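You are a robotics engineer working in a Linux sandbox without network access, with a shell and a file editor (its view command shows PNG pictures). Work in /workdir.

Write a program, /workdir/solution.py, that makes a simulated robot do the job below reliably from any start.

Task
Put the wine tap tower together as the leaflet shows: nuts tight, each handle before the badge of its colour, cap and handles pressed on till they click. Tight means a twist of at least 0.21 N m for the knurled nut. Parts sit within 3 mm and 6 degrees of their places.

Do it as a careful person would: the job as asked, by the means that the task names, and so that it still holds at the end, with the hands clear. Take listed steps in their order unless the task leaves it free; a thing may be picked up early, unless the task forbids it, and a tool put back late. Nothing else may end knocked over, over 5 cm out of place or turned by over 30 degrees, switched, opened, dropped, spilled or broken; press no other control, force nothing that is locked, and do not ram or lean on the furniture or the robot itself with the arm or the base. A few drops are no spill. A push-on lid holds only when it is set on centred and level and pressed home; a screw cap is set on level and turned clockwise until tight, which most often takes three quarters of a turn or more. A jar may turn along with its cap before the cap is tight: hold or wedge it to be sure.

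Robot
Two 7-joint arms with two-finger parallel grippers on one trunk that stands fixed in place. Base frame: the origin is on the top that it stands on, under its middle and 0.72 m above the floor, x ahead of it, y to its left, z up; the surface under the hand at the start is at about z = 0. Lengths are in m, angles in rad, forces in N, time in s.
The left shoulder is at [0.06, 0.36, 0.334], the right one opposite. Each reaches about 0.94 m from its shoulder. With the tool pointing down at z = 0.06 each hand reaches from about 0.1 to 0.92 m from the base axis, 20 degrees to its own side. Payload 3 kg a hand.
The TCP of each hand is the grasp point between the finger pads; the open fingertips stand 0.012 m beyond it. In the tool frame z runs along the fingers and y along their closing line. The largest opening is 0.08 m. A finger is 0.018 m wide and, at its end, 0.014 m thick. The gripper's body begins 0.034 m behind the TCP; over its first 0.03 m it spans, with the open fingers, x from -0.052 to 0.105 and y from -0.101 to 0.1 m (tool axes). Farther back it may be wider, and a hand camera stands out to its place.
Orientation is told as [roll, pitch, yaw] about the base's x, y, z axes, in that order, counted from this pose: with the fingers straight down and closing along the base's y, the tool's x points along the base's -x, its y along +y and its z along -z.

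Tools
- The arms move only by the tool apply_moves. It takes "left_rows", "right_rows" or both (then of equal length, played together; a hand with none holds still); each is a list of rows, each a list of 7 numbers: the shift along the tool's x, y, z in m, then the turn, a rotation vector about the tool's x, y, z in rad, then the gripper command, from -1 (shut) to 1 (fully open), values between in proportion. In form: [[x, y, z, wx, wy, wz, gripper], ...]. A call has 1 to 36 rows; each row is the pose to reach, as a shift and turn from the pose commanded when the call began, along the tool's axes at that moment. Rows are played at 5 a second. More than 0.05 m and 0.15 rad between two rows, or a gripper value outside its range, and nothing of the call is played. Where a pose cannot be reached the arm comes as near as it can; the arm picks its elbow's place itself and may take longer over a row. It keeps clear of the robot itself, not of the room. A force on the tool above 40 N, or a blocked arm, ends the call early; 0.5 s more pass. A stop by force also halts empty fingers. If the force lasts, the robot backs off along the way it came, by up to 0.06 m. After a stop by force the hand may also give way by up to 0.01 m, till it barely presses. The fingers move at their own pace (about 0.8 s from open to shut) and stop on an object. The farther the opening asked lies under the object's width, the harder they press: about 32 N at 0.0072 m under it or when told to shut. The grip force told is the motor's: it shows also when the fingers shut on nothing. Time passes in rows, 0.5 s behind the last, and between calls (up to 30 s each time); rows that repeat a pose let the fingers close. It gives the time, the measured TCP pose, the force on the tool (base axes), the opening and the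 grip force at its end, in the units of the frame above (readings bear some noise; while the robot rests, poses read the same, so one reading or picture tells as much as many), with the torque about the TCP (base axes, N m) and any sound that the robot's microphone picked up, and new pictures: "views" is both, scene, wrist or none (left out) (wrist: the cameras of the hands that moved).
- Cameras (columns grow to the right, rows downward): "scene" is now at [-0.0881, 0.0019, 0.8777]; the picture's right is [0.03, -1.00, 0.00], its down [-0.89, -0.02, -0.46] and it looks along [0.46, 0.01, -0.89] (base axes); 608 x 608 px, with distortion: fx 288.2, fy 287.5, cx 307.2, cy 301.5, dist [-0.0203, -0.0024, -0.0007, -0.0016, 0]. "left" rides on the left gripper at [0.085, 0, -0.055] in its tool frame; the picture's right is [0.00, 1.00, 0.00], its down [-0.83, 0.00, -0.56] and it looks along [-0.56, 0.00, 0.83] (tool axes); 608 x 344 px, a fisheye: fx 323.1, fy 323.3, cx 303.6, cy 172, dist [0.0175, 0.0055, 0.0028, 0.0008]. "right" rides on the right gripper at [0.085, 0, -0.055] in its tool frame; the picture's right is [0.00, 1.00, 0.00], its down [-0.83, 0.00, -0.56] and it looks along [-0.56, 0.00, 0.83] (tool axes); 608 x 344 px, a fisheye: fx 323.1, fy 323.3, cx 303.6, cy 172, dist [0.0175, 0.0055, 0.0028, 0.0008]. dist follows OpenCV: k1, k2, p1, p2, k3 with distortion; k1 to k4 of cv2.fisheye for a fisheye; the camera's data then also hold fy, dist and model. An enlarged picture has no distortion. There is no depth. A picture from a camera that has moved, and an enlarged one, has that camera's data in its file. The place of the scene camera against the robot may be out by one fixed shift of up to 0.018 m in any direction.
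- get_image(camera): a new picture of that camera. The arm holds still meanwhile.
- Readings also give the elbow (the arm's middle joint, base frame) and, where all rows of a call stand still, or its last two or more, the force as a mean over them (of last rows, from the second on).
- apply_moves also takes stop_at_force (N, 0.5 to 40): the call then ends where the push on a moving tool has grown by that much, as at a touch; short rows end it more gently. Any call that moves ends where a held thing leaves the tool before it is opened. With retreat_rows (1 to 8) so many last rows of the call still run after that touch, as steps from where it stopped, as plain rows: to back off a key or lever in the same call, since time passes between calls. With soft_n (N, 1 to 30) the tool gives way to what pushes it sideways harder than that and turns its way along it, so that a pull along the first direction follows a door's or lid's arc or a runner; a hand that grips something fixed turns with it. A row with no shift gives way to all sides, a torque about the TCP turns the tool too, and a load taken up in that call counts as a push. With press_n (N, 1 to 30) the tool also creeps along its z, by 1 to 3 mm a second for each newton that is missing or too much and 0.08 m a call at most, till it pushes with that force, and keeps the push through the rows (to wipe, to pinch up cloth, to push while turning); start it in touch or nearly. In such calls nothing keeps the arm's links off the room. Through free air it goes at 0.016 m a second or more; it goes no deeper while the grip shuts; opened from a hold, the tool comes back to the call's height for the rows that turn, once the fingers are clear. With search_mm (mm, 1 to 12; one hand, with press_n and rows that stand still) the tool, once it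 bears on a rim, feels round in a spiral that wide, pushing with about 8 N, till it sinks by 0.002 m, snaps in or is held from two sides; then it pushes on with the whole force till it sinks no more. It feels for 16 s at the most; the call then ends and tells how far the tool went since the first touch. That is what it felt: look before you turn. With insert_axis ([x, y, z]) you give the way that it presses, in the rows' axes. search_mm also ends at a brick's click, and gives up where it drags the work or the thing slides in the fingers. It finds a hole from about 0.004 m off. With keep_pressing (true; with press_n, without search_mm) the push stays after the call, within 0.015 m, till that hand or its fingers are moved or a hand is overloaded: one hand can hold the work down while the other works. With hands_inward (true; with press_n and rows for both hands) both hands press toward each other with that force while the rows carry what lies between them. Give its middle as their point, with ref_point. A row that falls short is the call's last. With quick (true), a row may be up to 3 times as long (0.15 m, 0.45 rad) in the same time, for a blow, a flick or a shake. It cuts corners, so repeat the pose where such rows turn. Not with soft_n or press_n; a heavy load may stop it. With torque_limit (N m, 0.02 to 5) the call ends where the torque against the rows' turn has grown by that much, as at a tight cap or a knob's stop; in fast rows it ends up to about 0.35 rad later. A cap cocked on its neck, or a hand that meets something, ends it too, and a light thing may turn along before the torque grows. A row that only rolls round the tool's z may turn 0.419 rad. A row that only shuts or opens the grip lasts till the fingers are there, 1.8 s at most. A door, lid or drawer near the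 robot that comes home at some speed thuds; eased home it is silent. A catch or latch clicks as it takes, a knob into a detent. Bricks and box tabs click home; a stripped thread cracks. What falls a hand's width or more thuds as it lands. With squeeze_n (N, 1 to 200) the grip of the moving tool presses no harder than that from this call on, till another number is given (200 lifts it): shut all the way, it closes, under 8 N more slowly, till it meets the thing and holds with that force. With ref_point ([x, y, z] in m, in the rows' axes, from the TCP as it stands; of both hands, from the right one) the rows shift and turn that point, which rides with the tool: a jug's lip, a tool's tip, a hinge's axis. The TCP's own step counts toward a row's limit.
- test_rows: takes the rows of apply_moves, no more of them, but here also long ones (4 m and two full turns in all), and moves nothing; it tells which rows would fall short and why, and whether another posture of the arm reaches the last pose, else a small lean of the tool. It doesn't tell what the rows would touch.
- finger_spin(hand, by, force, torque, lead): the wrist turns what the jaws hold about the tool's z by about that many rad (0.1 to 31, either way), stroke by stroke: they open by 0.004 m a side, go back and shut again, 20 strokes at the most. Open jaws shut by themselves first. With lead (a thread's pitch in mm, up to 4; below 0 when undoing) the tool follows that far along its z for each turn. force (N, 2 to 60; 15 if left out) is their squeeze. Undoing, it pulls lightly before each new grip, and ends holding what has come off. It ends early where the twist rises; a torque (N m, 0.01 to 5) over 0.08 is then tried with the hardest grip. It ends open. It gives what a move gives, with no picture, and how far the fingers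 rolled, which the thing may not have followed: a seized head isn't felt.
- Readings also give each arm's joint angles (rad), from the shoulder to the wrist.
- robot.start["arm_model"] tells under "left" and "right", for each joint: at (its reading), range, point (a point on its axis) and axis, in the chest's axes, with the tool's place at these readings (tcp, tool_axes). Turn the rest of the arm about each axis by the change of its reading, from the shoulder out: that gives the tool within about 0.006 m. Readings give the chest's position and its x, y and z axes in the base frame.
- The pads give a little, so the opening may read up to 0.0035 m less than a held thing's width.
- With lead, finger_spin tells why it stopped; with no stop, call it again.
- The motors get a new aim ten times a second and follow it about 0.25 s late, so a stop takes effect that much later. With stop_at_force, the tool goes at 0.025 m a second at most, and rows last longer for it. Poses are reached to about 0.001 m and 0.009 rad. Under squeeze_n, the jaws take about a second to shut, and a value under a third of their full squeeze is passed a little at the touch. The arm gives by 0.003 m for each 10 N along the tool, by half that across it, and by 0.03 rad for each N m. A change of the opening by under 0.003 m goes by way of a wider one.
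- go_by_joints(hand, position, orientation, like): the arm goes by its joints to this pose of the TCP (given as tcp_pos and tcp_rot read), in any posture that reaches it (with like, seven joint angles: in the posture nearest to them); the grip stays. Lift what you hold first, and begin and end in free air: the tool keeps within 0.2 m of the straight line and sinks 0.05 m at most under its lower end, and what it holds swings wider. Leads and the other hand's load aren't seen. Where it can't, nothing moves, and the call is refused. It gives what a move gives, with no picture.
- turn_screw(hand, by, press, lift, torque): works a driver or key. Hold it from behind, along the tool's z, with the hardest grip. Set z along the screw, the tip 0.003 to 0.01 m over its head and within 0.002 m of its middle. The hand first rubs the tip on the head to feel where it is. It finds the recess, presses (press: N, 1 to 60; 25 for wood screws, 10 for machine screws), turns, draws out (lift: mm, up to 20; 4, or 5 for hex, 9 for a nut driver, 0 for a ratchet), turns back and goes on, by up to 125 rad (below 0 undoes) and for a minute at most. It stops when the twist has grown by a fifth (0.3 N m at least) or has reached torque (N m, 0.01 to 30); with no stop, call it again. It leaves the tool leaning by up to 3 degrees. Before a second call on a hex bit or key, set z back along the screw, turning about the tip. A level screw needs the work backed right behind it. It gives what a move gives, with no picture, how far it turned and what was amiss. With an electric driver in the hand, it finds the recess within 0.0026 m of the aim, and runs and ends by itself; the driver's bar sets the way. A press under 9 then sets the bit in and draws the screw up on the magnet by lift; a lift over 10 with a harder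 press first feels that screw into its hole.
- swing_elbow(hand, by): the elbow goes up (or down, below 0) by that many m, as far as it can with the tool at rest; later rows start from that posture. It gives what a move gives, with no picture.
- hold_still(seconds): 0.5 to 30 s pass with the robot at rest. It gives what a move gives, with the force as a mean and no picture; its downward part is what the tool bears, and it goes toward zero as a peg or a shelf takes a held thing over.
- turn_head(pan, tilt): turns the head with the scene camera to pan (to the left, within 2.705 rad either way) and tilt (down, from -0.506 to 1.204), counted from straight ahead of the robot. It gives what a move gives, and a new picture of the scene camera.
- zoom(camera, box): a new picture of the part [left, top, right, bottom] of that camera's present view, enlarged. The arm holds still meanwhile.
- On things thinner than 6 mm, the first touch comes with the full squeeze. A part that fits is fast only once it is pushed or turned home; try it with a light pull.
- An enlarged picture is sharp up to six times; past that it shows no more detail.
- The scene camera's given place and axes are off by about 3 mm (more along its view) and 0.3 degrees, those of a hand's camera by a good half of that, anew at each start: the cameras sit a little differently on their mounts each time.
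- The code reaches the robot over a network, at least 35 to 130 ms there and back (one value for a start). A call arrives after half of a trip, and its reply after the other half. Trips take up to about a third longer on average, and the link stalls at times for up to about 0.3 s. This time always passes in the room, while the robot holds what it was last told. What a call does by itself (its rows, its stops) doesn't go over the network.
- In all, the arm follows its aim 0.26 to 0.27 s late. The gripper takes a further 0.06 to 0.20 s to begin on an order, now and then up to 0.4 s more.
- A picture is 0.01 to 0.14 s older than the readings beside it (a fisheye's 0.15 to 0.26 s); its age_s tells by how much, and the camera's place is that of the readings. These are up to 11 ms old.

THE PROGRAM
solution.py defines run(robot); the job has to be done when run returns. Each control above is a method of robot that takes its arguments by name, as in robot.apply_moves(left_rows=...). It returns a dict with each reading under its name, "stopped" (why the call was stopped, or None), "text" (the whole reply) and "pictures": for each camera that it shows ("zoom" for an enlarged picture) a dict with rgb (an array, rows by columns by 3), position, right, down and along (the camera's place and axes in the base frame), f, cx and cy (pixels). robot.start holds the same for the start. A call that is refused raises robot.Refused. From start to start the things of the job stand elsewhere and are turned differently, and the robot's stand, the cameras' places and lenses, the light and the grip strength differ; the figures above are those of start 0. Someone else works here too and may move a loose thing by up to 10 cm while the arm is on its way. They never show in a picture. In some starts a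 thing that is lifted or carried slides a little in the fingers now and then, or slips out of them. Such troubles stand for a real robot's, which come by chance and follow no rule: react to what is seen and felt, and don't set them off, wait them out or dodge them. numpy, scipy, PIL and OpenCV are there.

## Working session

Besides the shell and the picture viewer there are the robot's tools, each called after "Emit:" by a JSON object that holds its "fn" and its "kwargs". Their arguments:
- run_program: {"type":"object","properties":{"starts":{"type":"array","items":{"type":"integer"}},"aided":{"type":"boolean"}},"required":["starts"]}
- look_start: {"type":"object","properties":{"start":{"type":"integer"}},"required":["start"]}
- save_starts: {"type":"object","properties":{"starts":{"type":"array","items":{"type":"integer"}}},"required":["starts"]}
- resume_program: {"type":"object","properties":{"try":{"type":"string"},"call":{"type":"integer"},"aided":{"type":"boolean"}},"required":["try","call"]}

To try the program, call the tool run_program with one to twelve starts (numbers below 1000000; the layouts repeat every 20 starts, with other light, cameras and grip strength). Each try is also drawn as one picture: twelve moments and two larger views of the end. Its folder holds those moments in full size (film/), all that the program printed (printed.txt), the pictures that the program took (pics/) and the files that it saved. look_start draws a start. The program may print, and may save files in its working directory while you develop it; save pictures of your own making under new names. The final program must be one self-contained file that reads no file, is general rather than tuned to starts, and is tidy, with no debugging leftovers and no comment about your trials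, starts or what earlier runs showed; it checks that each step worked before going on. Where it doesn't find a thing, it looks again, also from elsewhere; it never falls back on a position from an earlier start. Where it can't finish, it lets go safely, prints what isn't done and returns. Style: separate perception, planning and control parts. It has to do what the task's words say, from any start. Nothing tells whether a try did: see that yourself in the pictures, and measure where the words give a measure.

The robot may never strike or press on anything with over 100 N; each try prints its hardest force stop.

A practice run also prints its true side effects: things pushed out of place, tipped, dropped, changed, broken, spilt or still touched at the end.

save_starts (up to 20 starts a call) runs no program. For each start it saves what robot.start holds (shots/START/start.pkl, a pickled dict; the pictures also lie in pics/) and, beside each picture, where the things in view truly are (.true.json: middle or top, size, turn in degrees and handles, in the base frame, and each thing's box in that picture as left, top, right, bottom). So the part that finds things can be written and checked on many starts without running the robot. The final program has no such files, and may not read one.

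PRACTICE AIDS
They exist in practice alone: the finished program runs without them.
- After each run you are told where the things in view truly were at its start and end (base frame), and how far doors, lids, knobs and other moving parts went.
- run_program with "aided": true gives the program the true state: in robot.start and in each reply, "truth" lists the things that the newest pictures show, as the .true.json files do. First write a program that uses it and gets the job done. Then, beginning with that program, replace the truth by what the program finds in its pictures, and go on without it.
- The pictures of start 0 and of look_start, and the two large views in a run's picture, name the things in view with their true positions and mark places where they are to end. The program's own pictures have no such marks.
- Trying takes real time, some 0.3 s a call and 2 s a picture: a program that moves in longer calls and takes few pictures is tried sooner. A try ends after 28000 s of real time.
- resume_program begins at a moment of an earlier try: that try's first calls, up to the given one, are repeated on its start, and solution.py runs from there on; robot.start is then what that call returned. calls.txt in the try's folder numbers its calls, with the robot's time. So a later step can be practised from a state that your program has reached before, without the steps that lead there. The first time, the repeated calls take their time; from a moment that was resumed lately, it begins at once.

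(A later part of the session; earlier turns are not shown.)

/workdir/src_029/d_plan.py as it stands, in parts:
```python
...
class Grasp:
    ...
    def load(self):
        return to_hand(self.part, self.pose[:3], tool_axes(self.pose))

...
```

View /tmp/m.png

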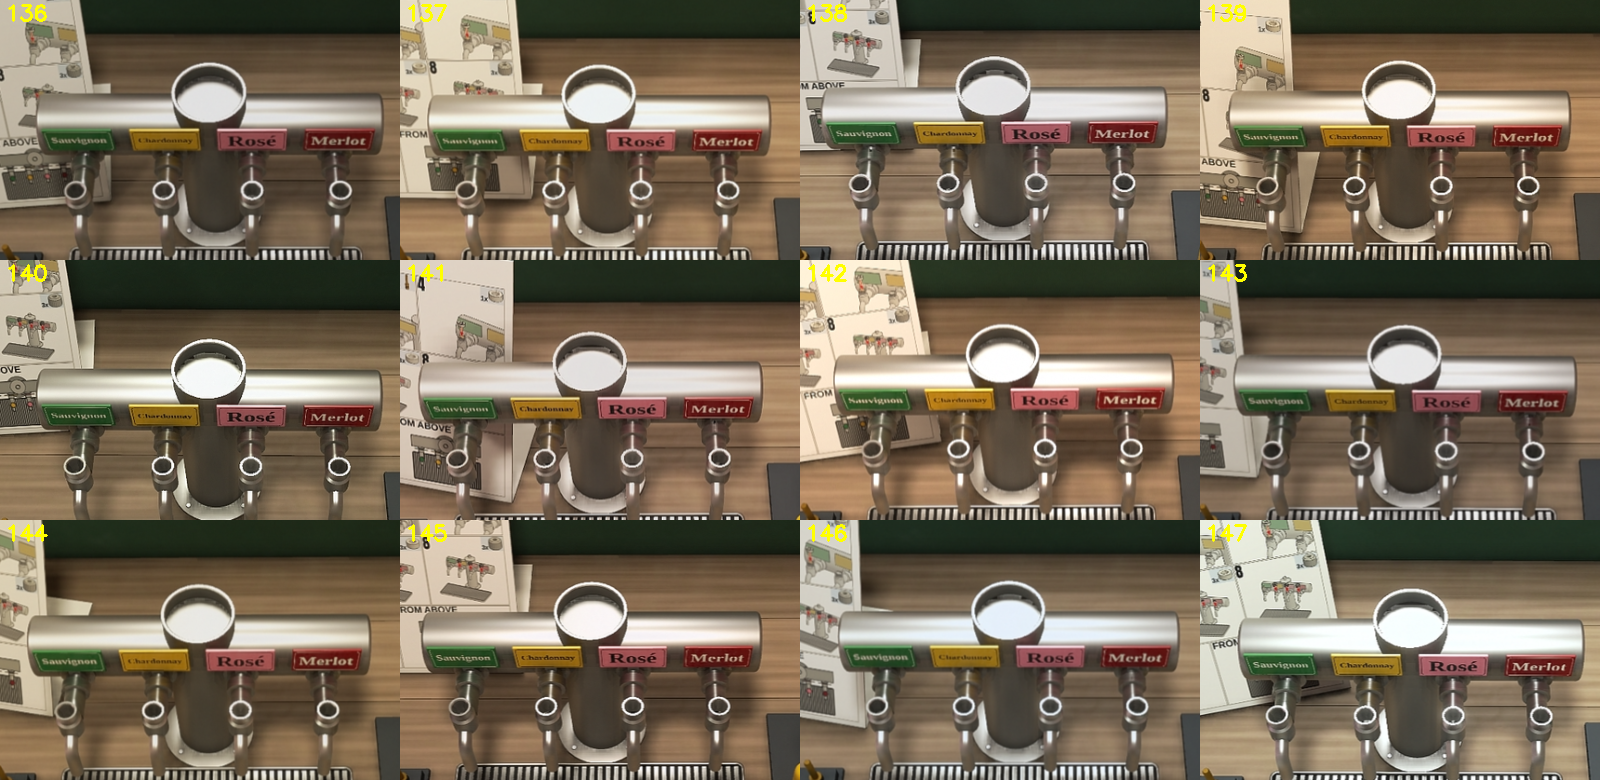

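Emit:
{"fn": "run_program", "kwargs": {"starts": [148,149,150,151,152,153,154,155,156,157,158,159]}}

```text
start 148: the program ran to its end; ended at 1364 s after 910 calls; force stops 0; side effects: none; picture: runs/049_start148/film.png
truly, at the start (base frame, m): brass lever middle [0.344, 0.448, 0.038], turned -90.0 degrees; nylon washer middle [0.304, 0.438, 0.012], turned -88.0 degrees; brass lever middle [0.344, 0.396, 0.038], turned -90.0 degrees; nylon washer middle [0.3, 0.393, 0.012], turned -99.0 degrees; brass lever middle [0.344, 0.344, 0.038], turned -90.0 degrees; nylon washer middle [0.28, 0.339, 0.012], turned -88.0 degrees; brass lever middle [0.344, 0.292, 0.038], turned -90.0 degrees; nylon washer middle [0.264, 0.292, 0.02], turned -90.0 degrees; knurled nut middle [0.237, -0.181, 0.019], turned -94.0 degrees; green handle middle [0.324, -0.296, 0.048], turned -90.0 degrees; knurled nut middle [0.252, -0.243, 0.019], turned -96.0 degrees; yellow handle middle [0.324, -0.192, 0.048], turned -90.0 degrees; knurled nut middle [0.237, -0.295, 0.019], turned -88.0 degrees; pink handle middle [0.324, -0.348, 0.048], turned -90.0 degrees; knurled nut middle [0.248, -0.351, 0.019], turned -90.0 degrees; red handle middle [0.324, -0.244, 0.048], turned -90.0 degrees
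truly, at the end (base frame, m): brass lever middle [0.334, 0.006, 0.212], turned -90.0 degrees; nylon washer middle [0.334, 0.006, 0.208], turned -89.0 degrees; brass lever middle [0.334, 0.094, 0.212], turned -102.0 degrees; nylon washer middle [0.334, 0.094, 0.208], turned -170.0 degrees; brass lever middle [0.334, 0.182, 0.212], turned -90.0 degrees; nylon washer middle [0.334, -0.082, 0.208], turned -134.0 degrees; brass lever middle [0.334, -0.082, 0.212], turned -91.0 degrees; nylon washer middle [0.334, 0.182, 0.208], turned -55.0 degrees; knurled nut middle [0.334, -0.082, 0.206], turned -152.0 degrees; green handle middle [0.334, 0.182, 0.261], turned -90.0 degrees; knurled nut middle [0.334, 0.182, 0.206], turned -107.0 degrees; yellow handle middle [0.334, 0.094, 0.261], turned -136.0 degrees; knurled nut middle [0.334, 0.094, 0.206], turned -90.0 degrees; pink handle middle [0.334, 0.006, 0.261], turned -90.0 degrees; knurled nut middle [0.334, 0.006, 0.206], turned -159.0 degrees; red handle middle [0.334, -0.082, 0.261], turned -90.0 degrees
done: the cap
done: the lever of tap 1
done: the washer of tap 1
  the nut is no longer where it was
done: the nut of tap 1
done: the lever of tap 2
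done: the lever of tap 3
done: the lever of tap 4
done: the washer of tap 2
done: the washer of tap 3
done: the washer of tap 4
  the left arm cannot come down to the nut
done: the nut of tap 2
done: the nut of tap 3
done: the nut of tap 4
done: the handle of tap 1
done: the handle of tap 2
done: the handle of tap 3
done: the handle of tap 4

start 149: the program ran to its end; ended at 1256 s after 877 calls; force stops 0; side effects: none; picture: runs/049_start149/film.png
truly, at the start (base frame, m): brass lever middle [0.344, 0.448, 0.038], turned -90.0 degrees; nylon washer middle [0.309, 0.422, 0.012], turned -94.0 degrees; brass lever middle [0.344, 0.396, 0.038], turned -90.0 degrees; nylon washer middle [0.301, 0.315, 0.012], turned -81.0 degrees; brass lever middle [0.344, 0.344, 0.038], turned -90.0 degrees; nylon washer middle [0.303, 0.355, 0.012], turned -91.0 degrees; brass lever middle [0.344, 0.292, 0.038], turned -90.0 degrees; nylon washer middle [0.264, 0.292, 0.02], turned -90.0 degrees; knurled nut middle [0.252, -0.187, 0.019], turned -85.0 degrees; green handle middle [0.324, -0.296, 0.048], turned -90.0 degrees; knurled nut middle [0.249, -0.243, 0.019], turned -87.0 degrees; yellow handle middle [0.324, -0.192, 0.048], turned -90.0 degrees; knurled nut middle [0.239, -0.294, 0.019], turned -84.0 degrees; pink handle middle [0.324, -0.348, 0.048], turned -90.0 degrees; knurled nut middle [0.241, -0.354, 0.019], turned -87.0 degrees; red handle middle [0.324, -0.244, 0.048], turned -90.0 degrees
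truly, at the end (base frame, m): brass lever middle [0.334, 0.006, 0.212], turned -89.0 degrees; nylon washer middle [0.333, 0.095, 0.208], turned -106.0 degrees; brass lever middle [0.334, 0.095, 0.212], turned -91.0 degrees; nylon washer middle [0.334, 0.006, 0.208], turned -45.0 degrees; brass lever middle [0.334, 0.181, 0.212], turned -91.0 degrees; nylon washer middle [0.334, -0.082, 0.208], turned -149.0 degrees; brass lever middle [0.334, -0.082, 0.212], turned -90.0 degrees; nylon washer middle [0.335, 0.182, 0.208], turned -56.0 degrees; knurled nut middle [0.334, 0.182, 0.206], turned -97.0 degrees; green handle middle [0.334, 0.181, 0.261], turned -89.0 degrees; knurled nut middle [0.334, 0.006, 0.206], turned -111.0 degrees; yellow handle middle [0.334, 0.095, 0.261], turned -132.0 degrees; knurled nut middle [0.334, -0.082, 0.206], turned -71.0 degrees; pink handle middle [0.334, 0.006, 0.261], turned -91.0 degrees; knurled nut middle [0.334, 0.094, 0.206], turned -132.0 degrees; red handle middle [0.334, -0.082, 0.261], turned -90.0 degrees
  the cap slipped out of the fingers
done: the cap
done: the lever of tap 1
done: the washer of tap 1
done: the nut of tap 1
done: the lever of tap 2
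done: the lever of tap 3
done: the lever of tap 4
done: the washer of tap 2
done: the washer of tap 3
done: the washer of tap 4
done: the nut of tap 2
done: the nut of tap 3
done: the nut of tap 4
done: the handle of tap 1
done: the handle of tap 2
done: the handle of tap 3
done: the handle of tap 4

start 150: the program ran to its end; ended at 1511 s after 1026 calls; force stops 0; side effects: none; picture: runs/049_start150/film.png
truly, at the start (base frame, m): brass lever middle [0.344, 0.448, 0.038], turned -90.0 degrees; nylon washer middle [0.309, 0.44, 0.012], turned -103.0 degrees; brass lever middle [0.344, 0.396, 0.038], turned -90.0 degrees; nylon washer middle [0.299, 0.391, 0.012], turned -95.0 degrees; brass lever middle [0.344, 0.344, 0.038], turned -90.0 degrees; nylon washer middle [0.308, 0.336, 0.012], turned -109.0 degrees; brass lever middle [0.344, 0.292, 0.038], turned -90.0 degrees; nylon washer middle [0.264, 0.31, 0.012], turned -89.0 degrees; knurled nut middle [0.253, -0.19, 0.019], turned -109.0 degrees; green handle middle [0.324, -0.296, 0.048], turned -90.0 degrees; knurled nut middle [0.245, -0.248, 0.019], turned -88.0 degrees; yellow handle middle [0.324, -0.192, 0.048], turned -90.0 degrees; knurled nut middle [0.236, -0.297, 0.019], turned -86.0 degrees; pink handle middle [0.324, -0.348, 0.048], turned -90.0 degrees; knurled nut middle [0.252, -0.353, 0.019], turned -97.0 degrees; red handle middle [0.324, -0.244, 0.048], turned -90.0 degrees
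truly, at the end (base frame, m): brass lever middle [0.334, 0.006, 0.212], turned -90.0 degrees; nylon washer middle [0.334, 0.006, 0.208], turned -116.0 degrees; brass lever middle [0.334, 0.094, 0.212], turned -88.0 degrees; nylon washer middle [0.334, -0.082, 0.208], turned -153.0 degrees; brass lever middle [0.334, 0.182, 0.212], turned -90.0 degrees; nylon washer middle [0.334, 0.094, 0.208], turned -98.0 degrees; brass lever middle [0.334, -0.082, 0.212], turned -87.0 degrees; nylon washer middle [0.334, 0.182, 0.208], turned -136.0 degrees; knurled nut middle [0.334, -0.082, 0.206], turned -154.0 degrees; green handle middle [0.334, 0.182, 0.261], turned -90.0 degrees; knurled nut middle [0.334, 0.182, 0.206], turned -124.0 degrees; yellow handle middle [0.334, 0.094, 0.261], turned -147.0 degrees; knurled nut middle [0.334, 0.094, 0.206], turned -112.0 degrees; pink handle middle [0.334, 0.006, 0.261], turned -90.0 degrees; knurled nut middle [0.334, 0.006, 0.206], turned -134.0 degrees; red handle middle [0.334, -0.082, 0.261], turned -90.0 degrees
done: the cap
done: the lever of tap 1
done: the washer of tap 1
  the nut is no longer where it was
done: the nut of tap 1
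done: the lever of tap 2
done: the lever of tap 3
done: the lever of tap 4
done: the washer of tap 2
done: the washer of tap 3
done: the washer of tap 4
  the left arm cannot come down to the nut
done: the nut of tap 2
done: the nut of tap 3
done: the nut of tap 4
done: the handle of tap 1
done: the handle of tap 2
done: the handle of tap 3
done: the handle of tap 4

start 151: the program ran to its end; ended at 1287 s after 867 calls; force stops 0; side effects: none; picture: runs/049_start151/film.png
truly, at the start (base frame, m): brass lever middle [0.344, 0.448, 0.038], turned -90.0 degrees; nylon washer middle [0.264, 0.448, 0.02], turned -90.0 degrees; brass lever middle [0.344, 0.396, 0.038], turned -90.0 degrees; nylon washer middle [0.282, 0.384, 0.012], turned -82.0 degrees; brass lever middle [0.344, 0.344, 0.038], turned -90.0 degrees; nylon washer middle [0.264, 0.344, 0.02], turned -90.0 degrees; brass lever middle [0.344, 0.292, 0.038], turned -90.0 degrees; nylon washer middle [0.302, 0.336, 0.012], turned -87.0 degrees; knurled nut middle [0.26, -0.191, 0.019], turned -101.0 degrees; green handle middle [0.324, -0.296, 0.048], turned -90.0 degrees; knurled nut middle [0.244, -0.244, 0.019], turned -90.0 degrees; yellow handle middle [0.324, -0.192, 0.048], turned -90.0 degrees; knurled nut middle [0.271, -0.293, 0.019], turned -86.0 degrees; pink handle middle [0.324, -0.348, 0.048], turned -90.0 degrees; knurled nut middle [0.252, -0.348, 0.019], turned -87.0 degrees; red handle middle [0.324, -0.244, 0.048], turned -90.0 degrees
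truly, at the end (base frame, m): brass lever middle [0.334, 0.006, 0.212], turned -91.0 degrees; nylon washer middle [0.334, 0.006, 0.208], turned 12.0 degrees; brass lever middle [0.334, 0.094, 0.212], turned -92.0 degrees; nylon washer middle [0.334, -0.082, 0.208], turned -128.0 degrees; brass lever middle [0.334, 0.182, 0.212], turned -90.0 degrees; nylon washer middle [0.334, 0.182, 0.208], turned -160.0 degrees; brass lever middle [0.334, -0.083, 0.212], turned -90.0 degrees; nylon washer middle [0.334, 0.094, 0.208], turned -156.0 degrees; knurled nut middle [0.334, 0.094, 0.206], turned -112.0 degrees; green handle middle [0.334, 0.182, 0.261], turned -90.0 degrees; knurled nut middle [0.334, 0.182, 0.206], turned -115.0 degrees; yellow handle middle [0.334, 0.094, 0.261], turned -135.0 degrees; knurled nut middle [0.334, -0.082, 0.206], turned -86.0 degrees; pink handle middle [0.334, 0.006, 0.261], turned -90.0 degrees; knurled nut middle [0.334, 0.006, 0.206], turned -143.0 degrees; red handle middle [0.334, -0.083, 0.261], turned -90.0 degrees
done: the cap
done: the lever of tap 1
done: the washer of tap 1
done: the nut of tap 1
done: the lever of tap 2
done: the lever of tap 3
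done: the lever of tap 4
done: the washer of tap 2
done: the washer of tap 3
done: the washer of tap 4
done: the nut of tap 2
done: the nut of tap 3
done: the nut of tap 4
done: the handle of tap 1
done: the handle of tap 2
done: the handle of tap 3
done: the handle of tap 4

start 152: the program ran to its end; ended at 1656 s after 1092 calls; force stops 0; side effects: none; picture: runs/049_start152/film.png
truly, at the start (base frame, m): brass lever middle [0.344, 0.448, 0.038], turned -90.0 degrees; nylon washer middle [0.3, 0.409, 0.012], turned -81.0 degrees; brass lever middle [0.344, 0.396, 0.038], turned -90.0 degrees; nylon washer middle [0.264, 0.396, 0.02], turned -90.0 degrees; brass lever middle [0.344, 0.344, 0.038], turned -90.0 degrees; nylon washer middle [0.307, 0.303, 0.012], turned -108.0 degrees; brass lever middle [0.344, 0.292, 0.038], turned -90.0 degrees; nylon washer middle [0.312, 0.351, 0.012], turned -90.0 degrees; knurled nut middle [0.274, -0.183, 0.019], turned -92.0 degrees; green handle middle [0.324, -0.296, 0.048], turned -90.0 degrees; knurled nut middle [0.254, -0.236, 0.019], turned -80.0 degrees; yellow handle middle [0.324, -0.192, 0.048], turned -90.0 degrees; knurled nut middle [0.249, -0.292, 0.019], turned -86.0 degrees; pink handle middle [0.324, -0.348, 0.048], turned -90.0 degrees; knurled nut middle [0.237, -0.348, 0.019], turned -82.0 degrees; red handle middle [0.324, -0.244, 0.048], turned -90.0 degrees
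truly, at the end (base frame, m): brass lever middle [0.334, 0.006, 0.212], turned -89.0 degrees; nylon washer middle [0.335, 0.005, 0.208], turned -126.0 degrees; brass lever middle [0.334, 0.093, 0.212], turned -89.0 degrees; nylon washer middle [0.334, 0.182, 0.208], turned -112.0 degrees; brass lever middle [0.334, 0.182, 0.212], turned -90.0 degrees; nylon washer middle [0.335, -0.082, 0.208], turned -122.0 degrees; brass lever middle [0.334, -0.081, 0.212], turned -90.0 degrees; nylon washer middle [0.335, 0.093, 0.208], turned -91.0 degrees; knurled nut middle [0.334, -0.082, 0.206], turned 1.0 degrees; green handle middle [0.334, 0.182, 0.261], turned -90.0 degrees; knurled nut middle [0.334, 0.182, 0.206], turned -89.0 degrees; yellow handle middle [0.334, 0.093, 0.261], turned -147.0 degrees; knurled nut middle [0.334, 0.094, 0.206], turned -95.0 degrees; pink handle middle [0.334, 0.006, 0.261], turned -83.0 degrees; knurled nut middle [0.334, 0.006, 0.206], turned -119.0 degrees; red handle middle [0.334, -0.082, 0.261], turned -89.0 degrees
done: the cap
done: the lever of tap 1
done: the washer of tap 1
done: the nut of tap 1
done: the lever of tap 2
done: the lever of tap 3
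done: the lever of tap 4
done: the washer of tap 2
done: the washer of tap 3
done: the washer of tap 4
done: the nut of tap 2
done: the nut of tap 3
done: the nut of tap 4
done: the handle of tap 1
done: the handle of tap 2
done: the handle of tap 3
done: the handle of tap 4

start 153: the program ran to its end; ended at 1414 s after 933 calls; force stops 1, the hardest at 40 N; side effects: none; picture: runs/049_start153/film.png
truly, at the start (base frame, m): brass lever middle [0.344, 0.448, 0.038], turned -90.0 degrees; nylon washer middle [0.297, 0.445, 0.012], turned -95.0 degrees; brass lever middle [0.344, 0.396, 0.038], turned -90.0 degrees; nylon washer middle [0.279, 0.393, 0.016], turned -99.0 degrees; brass lever middle [0.344, 0.344, 0.038], turned -90.0 degrees; nylon washer middle [0.264, 0.344, 0.02], turned -90.0 degrees; brass lever middle [0.344, 0.292, 0.038], turned -90.0 degrees; nylon washer middle [0.303, 0.329, 0.012], turned -93.0 degrees; knurled nut middle [0.244, -0.192, 0.019], turned -90.0 degrees; green handle middle [0.324, -0.296, 0.048], turned -90.0 degrees; knurled nut middle [0.244, -0.244, 0.019], turned -90.0 degrees; yellow handle middle [0.324, -0.192, 0.048], turned -90.0 degrees; knurled nut middle [0.267, -0.296, 0.019], turned -96.0 degrees; pink handle middle [0.324, -0.348, 0.048], turned -90.0 degrees; knurled nut middle [0.276, -0.346, 0.019], turned -93.0 degrees; red handle middle [0.324, -0.244, 0.048], turned -90.0 degrees
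truly, at the end (base frame, m): brass lever middle [0.334, 0.006, 0.212], turned -90.0 degrees; nylon washer middle [0.334, -0.082, 0.208], turned -97.0 degrees; brass lever middle [0.334, 0.094, 0.212], turned -81.0 degrees; nylon washer middle [0.334, 0.094, 0.208], turned -99.0 degrees; brass lever middle [0.334, 0.182, 0.212], turned -89.0 degrees; nylon washer middle [0.334, 0.182, 0.208], turned -159.0 degrees; brass lever middle [0.334, -0.082, 0.212], turned -90.0 degrees; nylon washer middle [0.334, 0.006, 0.208], turned -94.0 degrees; knurled nut middle [0.334, 0.094, 0.206], turned -48.0 degrees; green handle middle [0.334, 0.182, 0.261], turned -91.0 degrees; knurled nut middle [0.334, 0.182, 0.206], turned -100.0 degrees; yellow handle middle [0.334, 0.094, 0.261], turned -136.0 degrees; knurled nut middle [0.334, 0.006, 0.206], turned -129.0 degrees; pink handle middle [0.334, 0.006, 0.261], turned -90.0 degrees; knurled nut middle [0.334, -0.082, 0.206], turned 9.0 degrees; red handle middle [0.334, -0.082, 0.261], turned -90.0 degrees
done: the cap
done: the lever of tap 1
done: the washer of tap 1
  the nut is no longer where it was
done: the nut of tap 1
done: the lever of tap 2
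done: the lever of tap 3
done: the lever of tap 4
done: the washer of tap 2
done: the washer of tap 3
done: the washer of tap 4
done: the nut of tap 2
  the nut is no longer where it was
done: the nut of tap 3
  the nut is no longer where it was
done: the nut of tap 4
done: the handle of tap 1
done: the handle of tap 2
done: the handle of tap 3
done: the handle of tap 4

start 154: the program ran to its end; ended at 1762 s after 845 calls; force stops 0; side effects: tap nut on the floor; picture: runs/049_start154/film.png
truly, at the start (base frame, m): brass lever middle [0.344, 0.448, 0.038], turned -90.0 degrees; nylon washer middle [0.302, 0.442, 0.012], turned -83.0 degrees; brass lever middle [0.344, 0.396, 0.038], turned -90.0 degrees; nylon washer middle [0.306, 0.364, 0.012], turned -77.0 degrees; brass lever middle [0.344, 0.344, 0.038], turned -90.0 degrees; nylon washer middle [0.264, 0.344, 0.02], turned -90.0 degrees; brass lever middle [0.344, 0.292, 0.038], turned -90.0 degrees; nylon washer middle [0.287, 0.296, 0.012], turned -79.0 degrees; knurled nut middle [0.278, -0.194, 0.019], turned -94.0 degrees; green handle middle [0.324, -0.296, 0.048], turned -90.0 degrees; knurled nut middle [0.258, -0.244, 0.019], turned -96.0 degrees; yellow handle middle [0.324, -0.192, 0.048], turned -90.0 degrees; knurled nut middle [0.244, -0.296, 0.019], turned -90.0 degrees; pink handle middle [0.324, -0.348, 0.048], turned -90.0 degrees; knurled nut middle [0.271, -0.345, 0.019], turned -87.0 degrees; red handle middle [0.324, -0.244, 0.048], turned -90.0 degrees
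truly, at the end (base frame, m): brass lever middle [0.334, 0.006, 0.212], turned -89.0 degrees; nylon washer middle [0.335, 0.006, 0.208], turned -74.0 degrees; brass lever middle [0.334, 0.094, 0.212], turned -90.0 degrees; nylon washer middle [0.334, 0.094, 0.208], turned -77.0 degrees; brass lever middle [0.334, 0.182, 0.212], turned -90.0 degrees; nylon washer middle [0.334, 0.182, 0.208], turned -161.0 degrees; brass lever middle [0.335, -0.082, 0.212], turned -91.0 degrees; nylon washer middle [0.335, -0.082, 0.208], turned -160.0 degrees; knurled nut middle [0.334, 0.182, 0.206], turned 31.0 degrees; green handle middle [0.324, -0.296, 0.048], turned -90.0 degrees; knurled nut middle [-0.708, 0.116, -0.698], turned -179.0 degrees; yellow handle middle [0.324, -0.192, 0.048], turned -90.0 degrees; knurled nut middle [0.334, 0.094, 0.206], turned -99.0 degrees; pink handle middle [0.324, -0.348, 0.048], turned -90.0 degrees; knurled nut middle [0.334, 0.006, 0.206], turned -131.0 degrees; red handle middle [0.324, -0.244, 0.048], turned -90.0 degrees
done: the cap
done: the lever of tap 1
done: the washer of tap 1
  the nut slipped out of the fingers
done: the nut of tap 1
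done: the lever of tap 2
done: the lever of tap 3
done: the lever of tap 4
done: the washer of tap 2
done: the washer of tap 3
done: the washer of tap 4
  the nut slipped out of the fingers
done: the nut of tap 2
done: the nut of tap 3
  the nut is moved to a free place first
  the nut slipped out of the fingers
stopped: no nut is to be found
not done: the nut of tap 4, the handle of tap 1, the handle of tap 2, the handle of tap 3, the handle of tap 4

start 155: the program ran to its end; ended at 1733 s after 875 calls; force stops 0; side effects: none; picture: runs/049_start155/film.png
truly, at the start (base frame, m): brass lever middle [0.344, 0.448, 0.038], turned -90.0 degrees; nylon washer middle [0.307, 0.372, 0.012], turned -92.0 degrees; brass lever middle [0.344, 0.396, 0.038], turned -90.0 degrees; nylon washer middle [0.302, 0.412, 0.012], turned -101.0 degrees; brass lever middle [0.344, 0.344, 0.038], turned -90.0 degrees; nylon washer middle [0.299, 0.302, 0.012], turned -89.0 degrees; brass lever middle [0.344, 0.292, 0.038], turned -90.0 degrees; nylon washer middle [0.264, 0.292, 0.02], turned -90.0 degrees; knurled nut middle [0.264, -0.189, 0.019], turned -83.0 degrees; green handle middle [0.324, -0.296, 0.048], turned -90.0 degrees; knurled nut middle [0.25, -0.239, 0.019], turned -84.0 degrees; yellow handle middle [0.324, -0.192, 0.048], turned -90.0 degrees; knurled nut middle [0.247, -0.295, 0.019], turned -86.0 degrees; pink handle middle [0.324, -0.348, 0.048], turned -90.0 degrees; knurled nut middle [0.257, -0.345, 0.019], turned -95.0 degrees; red handle middle [0.324, -0.244, 0.048], turned -90.0 degrees
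truly, at the end (base frame, m): brass lever middle [0.335, 0.006, 0.212], turned -90.0 degrees; nylon washer middle [0.334, -0.083, 0.208], turned -145.0 degrees; brass lever middle [0.334, 0.094, 0.212], turned -90.0 degrees; nylon washer middle [0.335, 0.005, 0.208], turned -77.0 degrees; brass lever middle [0.334, 0.182, 0.212], turned -92.0 degrees; nylon washer middle [0.334, 0.094, 0.208], turned -170.0 degrees; brass lever middle [0.334, -0.083, 0.212], turned -92.0 degrees; nylon washer middle [0.334, 0.182, 0.208], turned -57.0 degrees; knurled nut middle [0.334, 0.094, 0.206], turned 19.0 degrees; green handle middle [0.324, -0.296, 0.048], turned -90.0 degrees; knurled nut middle [0.3, -0.251, 0.024], turned -144.0 degrees; yellow handle middle [0.324, -0.192, 0.048], turned -90.0 degrees; knurled nut middle [0.334, 0.182, 0.206], turned -77.0 degrees; pink handle middle [0.324, -0.348, 0.048], turned -90.0 degrees; knurled nut middle [0.334, 0.006, 0.206], turned -108.0 degrees; red handle middle [0.325, -0.243, 0.048], turned -90.0 degrees
done: the cap
done: the lever of tap 1
done: the washer of tap 1
  the nut slipped out of the fingers
done: the nut of tap 1
done: the lever of tap 2
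done: the lever of tap 3
done: the lever of tap 4
done: the washer of tap 2
done: the washer of tap 3
  the washer is no longer where it was
done: the washer of tap 4
done: the nut of tap 2
done: the nut of tap 3
  the nut is moved to a free place first
  the nut is no longer where it was
  the nut is moved to a free place first
  the left arm cannot come down to the nut
  the nut is moved to a free place first
  the left arm cannot come down to the nut
  the nut is moved to a free place first
  the nut is no longer where it was
stopped: no nut is to be found
not done: the nut of tap 4, the handle of tap 1, the handle of tap 2, the handle of tap 3, the handle of tap 4

start 156: the program ran to its end; ended at 1482 s after 900 calls; force stops 0; side effects: none; picture: runs/049_start156/film.png
truly, at the start (base frame, m): brass lever middle [0.344, 0.448, 0.038], turned -90.0 degrees; nylon washer middle [0.3, 0.436, 0.012], turned -105.0 degrees; brass lever middle [0.344, 0.396, 0.038], turned -90.0 degrees; nylon washer middle [0.308, 0.383, 0.012], turned -96.0 degrees; brass lever middle [0.344, 0.344, 0.038], turned -90.0 degrees; nylon washer middle [0.264, 0.344, 0.02], turned -90.0 degrees; brass lever middle [0.344, 0.292, 0.038], turned -90.0 degrees; nylon washer middle [0.278, 0.296, 0.016], turned -74.0 degrees; knurled nut middle [0.24, -0.186, 0.019], turned -77.0 degrees; green handle middle [0.324, -0.296, 0.048], turned -90.0 degrees; knurled nut middle [0.241, -0.245, 0.019], turned -94.0 degrees; yellow handle middle [0.324, -0.192, 0.048], turned -90.0 degrees; knurled nut middle [0.244, -0.296, 0.019], turned -90.0 degrees; pink handle middle [0.324, -0.348, 0.048], turned -90.0 degrees; knurled nut middle [0.27, -0.358, 0.019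], turned -87.0 degrees; red handle middle [0.324, -0.244, 0.048], turned -90.0 degrees
truly, at the end (base frame, m): brass lever middle [0.333, 0.182, 0.212], turned -90.0 degrees; nylon washer middle [0.334, 0.182, 0.208], turned -106.0 degrees; brass lever middle [0.334, -0.082, 0.212], turned 83.0 degrees; nylon washer middle [0.334, 0.094, 0.208], turned -97.0 degrees; brass lever middle [0.334, 0.095, 0.212], turned -79.0 degrees; brass lever middle [0.334, 0.006, 0.212], turned -67.0 degrees; nylon washer middle [0.334, -0.082, 0.208], turned -90.0 degrees; knurled nut middle [0.334, 0.182, 0.206], turned -129.0 degrees; green handle middle [0.333, 0.182, 0.261], turned -90.0 degrees; knurled nut middle [0.334, 0.094, 0.206], turned -108.0 degrees; yellow handle middle [0.334, 0.095, 0.261], turned -159.0 degrees; knurled nut middle [0.334, 0.006, 0.206], turned -100.0 degrees; pink handle middle [0.334, 0.006, 0.261], turned -90.0 degrees; knurled nut middle [0.334, -0.082, 0.206], turned -131.0 degrees; red handle middle [0.334, -0.082, 0.261], turned -82.0 degrees; tower cap middle [0.434, 0.05, 0.243], turned -90.0 degrees
done: the cap
  the lever slipped out of the fingers
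  the lever slipped out of the fingers
done: the lever of tap 1
done: the washer of tap 1
done: the nut of tap 1
done: the lever of tap 2
done: the lever of tap 3
done: the lever of tap 4
done: the washer of tap 2
done: the washer of tap 3
  the washer is no longer where it was
done: the washer of tap 4
done: the nut of tap 2
  the left arm cannot come down to the nut
done: the nut of tap 3
done: the nut of tap 4
done: the handle of tap 1
done: the handle of tap 2
done: the handle of tap 3
done: the handle of tap 4

start 157: the program ran to its end; ended at 1212 s after 846 calls; force stops 0; side effects: none; picture: runs/049_start157/film.png
truly, at the start (base frame, m): brass lever middle [0.344, 0.448, 0.038], turned -90.0 degrees; nylon washer middle [0.308, 0.381, 0.012], turned -75.0 degrees; brass lever middle [0.344, 0.396, 0.038], turned -90.0 degrees; nylon washer middle [0.264, 0.396, 0.02], turned -90.0 degrees; brass lever middle [0.344, 0.344, 0.038], turned -90.0 degrees; nylon washer middle [0.303, 0.301, 0.012], turned -73.0 degrees; brass lever middle [0.344, 0.292, 0.038], turned -90.0 degrees; nylon washer middle [0.264, 0.292, 0.02], turned -90.0 degrees; knurled nut middle [0.234, -0.194, 0.019], turned -91.0 degrees; green handle middle [0.324, -0.296, 0.048], turned -90.0 degrees; knurled nut middle [0.234, -0.244, 0.019], turned -92.0 degrees; yellow handle middle [0.324, -0.192, 0.048], turned -90.0 degrees; knurled nut middle [0.259, -0.293, 0.019], turned -88.0 degrees; pink handle middle [0.324, -0.348, 0.048], turned -90.0 degrees; knurled nut middle [0.249, -0.356, 0.019], turned -75.0 degrees; red handle middle [0.324, -0.244, 0.048], turned -90.0 degrees
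truly, at the end (base frame, m): brass lever middle [0.334, 0.005, 0.212], turned -90.0 degrees; nylon washer middle [0.335, 0.094, 0.208], turned -76.0 degrees; brass lever middle [0.334, 0.095, 0.212], turned -90.0 degrees; nylon washer middle [0.334, 0.182, 0.208], turned -113.0 degrees; brass lever middle [0.334, 0.182, 0.212], turned -91.0 degrees; nylon washer middle [0.334, 0.005, 0.208], turned -97.0 degrees; brass lever middle [0.334, -0.082, 0.212], turned -73.0 degrees; nylon washer middle [0.334, -0.082, 0.208], turned -170.0 degrees; knurled nut middle [0.334, 0.182, 0.206], turned -91.0 degrees; green handle middle [0.334, 0.182, 0.261], turned -89.0 degrees; knurled nut middle [0.334, 0.094, 0.206], turned -102.0 degrees; yellow handle middle [0.334, 0.095, 0.261], turned -147.0 degrees; knurled nut middle [0.334, 0.006, 0.206], turned -98.0 degrees; pink handle middle [0.334, 0.005, 0.261], turned -89.0 degrees; knurled nut middle [0.334, -0.082, 0.206], turned -108.0 degrees; red handle middle [0.334, -0.082, 0.261], turned -90.0 degrees
done: the cap
done: the lever of tap 1
done: the washer of tap 1
done: the nut of tap 1
done: the lever of tap 2
done: the lever of tap 3
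done: the lever of tap 4
done: the washer of tap 2
done: the washer of tap 3
done: the washer of tap 4
done: the nut of tap 2
done: the nut of tap 3
done: the nut of tap 4
done: the handle of tap 1
done: the handle of tap 2
done: the handle of tap 3
done: the handle of tap 4

start 158: the program ran to its end; ended at 1342 s after 945 calls; force stops 0; side effects: none; picture: runs/049_start158/film.png
truly, at the start (base frame, m): brass lever middle [0.344, 0.448, 0.038], turned -90.0 degrees; nylon washer middle [0.3, 0.416, 0.012], turned -81.0 degrees; brass lever middle [0.344, 0.396, 0.038], turned -90.0 degrees; nylon washer middle [0.3, 0.363, 0.012], turned -92.0 degrees; brass lever middle [0.344, 0.344, 0.038], turned -90.0 degrees; nylon washer middle [0.264, 0.344, 0.02], turned -90.0 degrees; brass lever middle [0.344, 0.292, 0.038], turned -90.0 degrees; nylon washer middle [0.308, 0.304, 0.012], turned -76.0 degrees; knurled nut middle [0.242, -0.189, 0.019], turned -87.0 degrees; green handle middle [0.324, -0.296, 0.048], turned -90.0 degrees; knurled nut middle [0.268, -0.241, 0.019], turned -88.0 degrees; yellow handle middle [0.324, -0.192, 0.048], turned -90.0 degrees; knurled nut middle [0.244, -0.296, 0.019], turned -90.0 degrees; pink handle middle [0.324, -0.348, 0.048], turned -90.0 degrees; knurled nut middle [0.27, -0.355, 0.019], turned -66.0 degrees; red handle middle [0.324, -0.244, 0.048], turned -90.0 degrees
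truly, at the end (base frame, m): brass lever middle [0.334, 0.006, 0.212], turned -90.0 degrees; nylon washer middle [0.334, 0.006, 0.208], turned -25.0 degrees; brass lever middle [0.334, 0.094, 0.212], turned -90.0 degrees; nylon washer middle [0.334, 0.094, 0.208], turned -150.0 degrees; brass lever middle [0.334, 0.182, 0.212], turned -89.0 degrees; nylon washer middle [0.335, 0.182, 0.208], turned -160.0 degrees; brass lever middle [0.334, -0.082, 0.212], turned -90.0 degrees; nylon washer middle [0.334, -0.082, 0.208], turned -76.0 degrees; knurled nut middle [0.334, 0.182, 0.206], turned -99.0 degrees; green handle middle [0.334, 0.182, 0.261], turned -90.0 degrees; knurled nut middle [0.334, 0.006, 0.206], turned -96.0 degrees; yellow handle middle [0.334, 0.094, 0.261], turned -136.0 degrees; knurled nut middle [0.334, 0.094, 0.206], turned -117.0 degrees; pink handle middle [0.334, 0.006, 0.261], turned -90.0 degrees; knurled nut middle [0.334, -0.082, 0.206], turned -111.0 degrees; red handle middle [0.334, -0.082, 0.261], turned -90.0 degrees
done: the cap
done: the lever of tap 1
done: the washer of tap 1
done: the nut of tap 1
done: the lever of tap 2
done: the lever of tap 3
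done: the lever of tap 4
done: the washer of tap 2
done: the washer of tap 3
done: the washer of tap 4
  the left arm cannot come down to the nut
done: the nut of tap 2
done: the nut of tap 3
done: the nut of tap 4
done: the handle of tap 1
done: the handle of tap 2
done: the handle of tap 3
done: the handle of tap 4

start 159: the program ran to its end; ended at 1666 s after 1112 calls; force stops 0; side effects: none; picture: runs/049_start159/film.png
truly, at the start (base frame, m): brass lever middle [0.344, 0.448, 0.038], turned -90.0 degrees; nylon washer middle [0.294, 0.447, 0.012], turned -95.0 degrees; brass lever middle [0.344, 0.396, 0.038], turned -90.0 degrees; nylon washer middle [0.277, 0.402, 0.016], turned -59.0 degrees; brass lever middle [0.344, 0.344, 0.038], turned -90.0 degrees; nylon washer middle [0.3, 0.298, 0.012], turned -100.0 degrees; brass lever middle [0.344, 0.292, 0.038], turned -90.0 degrees; nylon washer middle [0.264, 0.292, 0.02], turned -90.0 degrees; knurled nut middle [0.275, -0.189, 0.019], turned -104.0 degrees; green handle middle [0.324, -0.296, 0.048], turned -90.0 degrees; knurled nut middle [0.254, -0.24, 0.019], turned -91.0 degrees; yellow handle middle [0.324, -0.192, 0.048], turned -90.0 degrees; knurled nut middle [0.239, -0.299, 0.019], turned -88.0 degrees; pink handle middle [0.324, -0.348, 0.048], turned -90.0 degrees; knurled nut middle [0.244, -0.348, 0.019], turned -90.0 degrees; red handle middle [0.324, -0.244, 0.048], turned -90.0 degrees
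truly, at the end (base frame, m): brass lever middle [0.334, 0.005, 0.212], turned -91.0 degrees; nylon washer middle [0.334, 0.006, 0.208], turned -120.0 degrees; brass lever middle [0.334, 0.094, 0.212], turned -90.0 degrees; nylon washer middle [0.334, 0.094, 0.208], turned -47.0 degrees; brass lever middle [0.334, 0.182, 0.212], turned -90.0 degrees; nylon washer middle [0.334, -0.082, 0.208], turned -125.0 degrees; brass lever middle [0.334, -0.082, 0.212], turned -90.0 degrees; nylon washer middle [0.334, 0.182, 0.208], turned -55.0 degrees; knurled nut middle [0.334, 0.094, 0.206], turned -12.0 degrees; green handle middle [0.334, 0.182, 0.261], turned -89.0 degrees; knurled nut middle [0.334, 0.182, 0.206], turned -102.0 degrees; yellow handle middle [0.334, 0.094, 0.261], turned -138.0 degrees; knurled nut middle [0.334, 0.006, 0.206], turned -106.0 degrees; pink handle middle [0.334, 0.005, 0.261], turned -90.0 degrees; knurled nut middle [0.334, -0.082, 0.206], turned -108.0 degrees; red handle middle [0.334, -0.082, 0.261], turned -34.0 degrees
done: the cap
done: the lever of tap 1
done: the washer of tap 1
done: the nut of tap 1
done: the lever of tap 2
done: the lever of tap 3
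done: the lever of tap 4
done: the washer of tap 2
done: the washer of tap 3
done: the washer of tap 4
  the nut is no longer where it was
done: the nut of tap 2
done: the nut of tap 3
  the nut slipped out of the fingers
  the nut is moved to a free place first
  the nut is no longer where it was
  the nut is moved to a free place first
  the nut slipped out of the fingers
  the nut slipped out of the fingers
done: the nut of tap 4
done: the handle of tap 1
  the yellow handle lies otherwise than it seemed to
done: the handle of tap 2
done: the handle of tap 3
  the red handle lies otherwise than it seemed to
done: the handle of tap 4
```

```bash
cd /workdir && cp solution.py final_049.py && rm -rf src_049 && cp -r src src_049 && python3 - <<'E'
import cv2,glob,os,numpy as np,json
def shots(d,P,maxd,r,n):
    out=[]
    for z in sorted(glob.glob(d+'/pics/*_zoom.png'),key=lambda f:int(os.path.basename(f).split('_')[0])):
        c=json.load(open(z[:-3]+'json')); p=np.array(P)-c['position']; a=p@c['along']
        if a<=0 or np.linalg.norm(p)>maxd: continue
        u=c['cx']+c['f']*p@c['right']/a; v=c['cy']+c['f']*p@c['down']/a
        if 0<u<2*c['cx'] and 0<v<2*c['cy'] and np.hypot(u-c['cx'],v-c['cy'])*a/c['f']<0.035: out.append((z,u,v,int(c['f']*r/a)))
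    ims=[]
    for z,u,v,k in n(out):
        x=cv2.resize(cv2.getRectSubPix(cv2.imread(z),(2*k,2*k),(float(u),float(v))),(260,260)); cv2.putText(x,d[-3:]+' '+os.path.basename(z)[:4],(5,20),0,0.6,(0,255,255),2); ims.append(x)
    return np.hstack((ims+[np.zeros((260,260,3),np.uint8)]*6)[:6])
cv2.imwrite('/tmp/m.png',np.vstack([shots('runs/049_start156',[0.334,0.006,0.21],0.3,0.035,lambda o:o[1:7]),shots('runs/049_start155',[0.3,-0.251,0.024],0.3,0.04,lambda o:o[-6:]),shots('runs/049_start155',[0.3,-0.251,0.024],0.6,0.05,lambda o:o[-6:])]))
E
```

```text
(no output)
```

View /tmp/m.png

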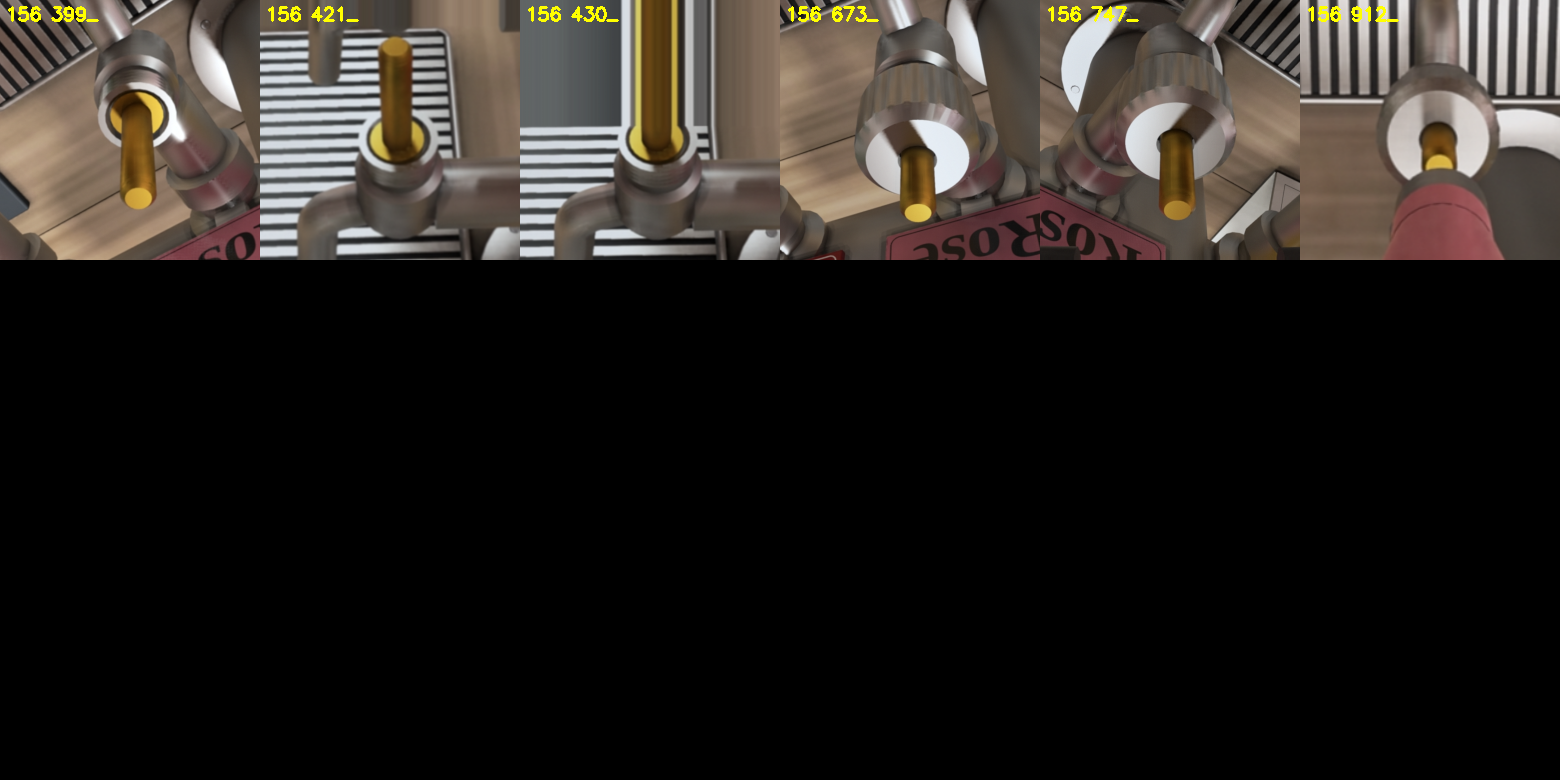

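```bash
cd /workdir && for s in 156 155; do ls runs/049_start$s/pics | grep png | cut -d_ -f1 | sort -n | tr '\n' ' '; echo; ls runs/049_start$s/film | tr '\n' ' '; echo; done; python3 - <<'E'
import cv2,glob,os,numpy as np,json
def shots(d,P,lo,hi,r,n):
    out=[]
    for z in sorted(glob.glob(d+'/pics/*_zoom.png'),key=lambda f:int(os.path.basename(f).split('_')[0])):
        if not lo<int(os.path.basename(z).split('_')[0])<hi: continue
        c=json.load(open(z[:-3]+'json')); p=np.array(P)-c['position']; a=p@c['along']
        if a<=0: continue
        u=c['cx']+c['f']*p@c['right']/a; v=c['cy']+c['f']*p@c['down']/a
        if 0<u<2*c['cx'] and 0<v<2*c['cy']: out.append((z,u,v,int(c['f']*r/a)))
    ims=[]
    for z,u,v,k in n(out):
        x=cv2.resize(cv2.getRectSubPix(cv2.imread(z),(2*k,2*k),(float(u),float(v))),(260,260),interpolation=cv2.INTER_CUBIC); cv2.putText(x,d[-3:]+' '+os.path.basename(z)[:4],(5,20),0,0.6,(0,255,255),2); ims.append(x)
    return np.hstack((ims+[np.zeros((260,260,3),np.uint8)]*6)[:6])
cv2.imwrite('/tmp/m.png',np.vstack([shots('runs/049_start156',[0.334,0.006,0.21],430,673,0.06,lambda o:o[-6:]),shots('runs/049_start155',[0.3,-0.251,0.024],220,2000,0.05,lambda o:sorted(o,key=lambda x:-x[3])[:6])]))
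E
```

```text
000 000 000 003 004 005 009 012 016 019 023 026 032 035 039 042 046 050 055 058 065 068 069 070 076 079 085 088 091 092 100 110 125 128 129 137 149 150 154 158 161 164 171 187 188 192 195 202 216 223 226 227 233 243 253 255 256 264 273 286 336 339 340 346 356 366 368 369 375 386 399 401 402 408 421 430 433 435 436 442 455 461 463 464 470 481 490 495 497 498 505 510 511 515 518 524 532 543 545 546 554 565 575 627 629 630 647 648 656 667 673 747 749 750 758 767 784 834 836 837 843 855 863 865 866 872 882 890 892 893 899 912 923 925 926 932 944 947 958 
00_0s.png 01_38s.png 02_85s.png 03_138s.png 04_241s.png 05_352s.png 06_540s.png 07_752s.png 08_929s.png 09_1085s.png 10_1336s.png 11_1482s.png 
000 000 000 003 004 005 009 012 016 019 023 026 031 035 038 042 045 049 054 057 063 066 067 068 072 075 081 085 088 089 097 107 118 121 122 130 145 156 158 159 167 183 194 196 197 205 221 222 227 230 240 255 268 321 323 324 331 341 348 350 351 356 367 377 379 380 387 400 410 412 413 420 431 437 439 440 445 459 475 477 478 485 488 489 493 496 502 511 522 524 525 533 545 552 622 624 625 633 641 650 736 738 739 747 751 752 755 758 773 774 787 788 796 801 802 805 808 814 817 821 824 828 832 836 839 843 846 851 854 858 861 864 867 872 875 879 882 887 890 894 897 900 903 908 911 915 921 926 929 933 936 
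00_0s.png 01_51s.png 02_94s.png 03_164s.png 04_262s.png 05_367s.png 06_578s.png 07_752s.png 08_927s.png 09_1150s.png 10_1392s.png 11_1733s.png 
```

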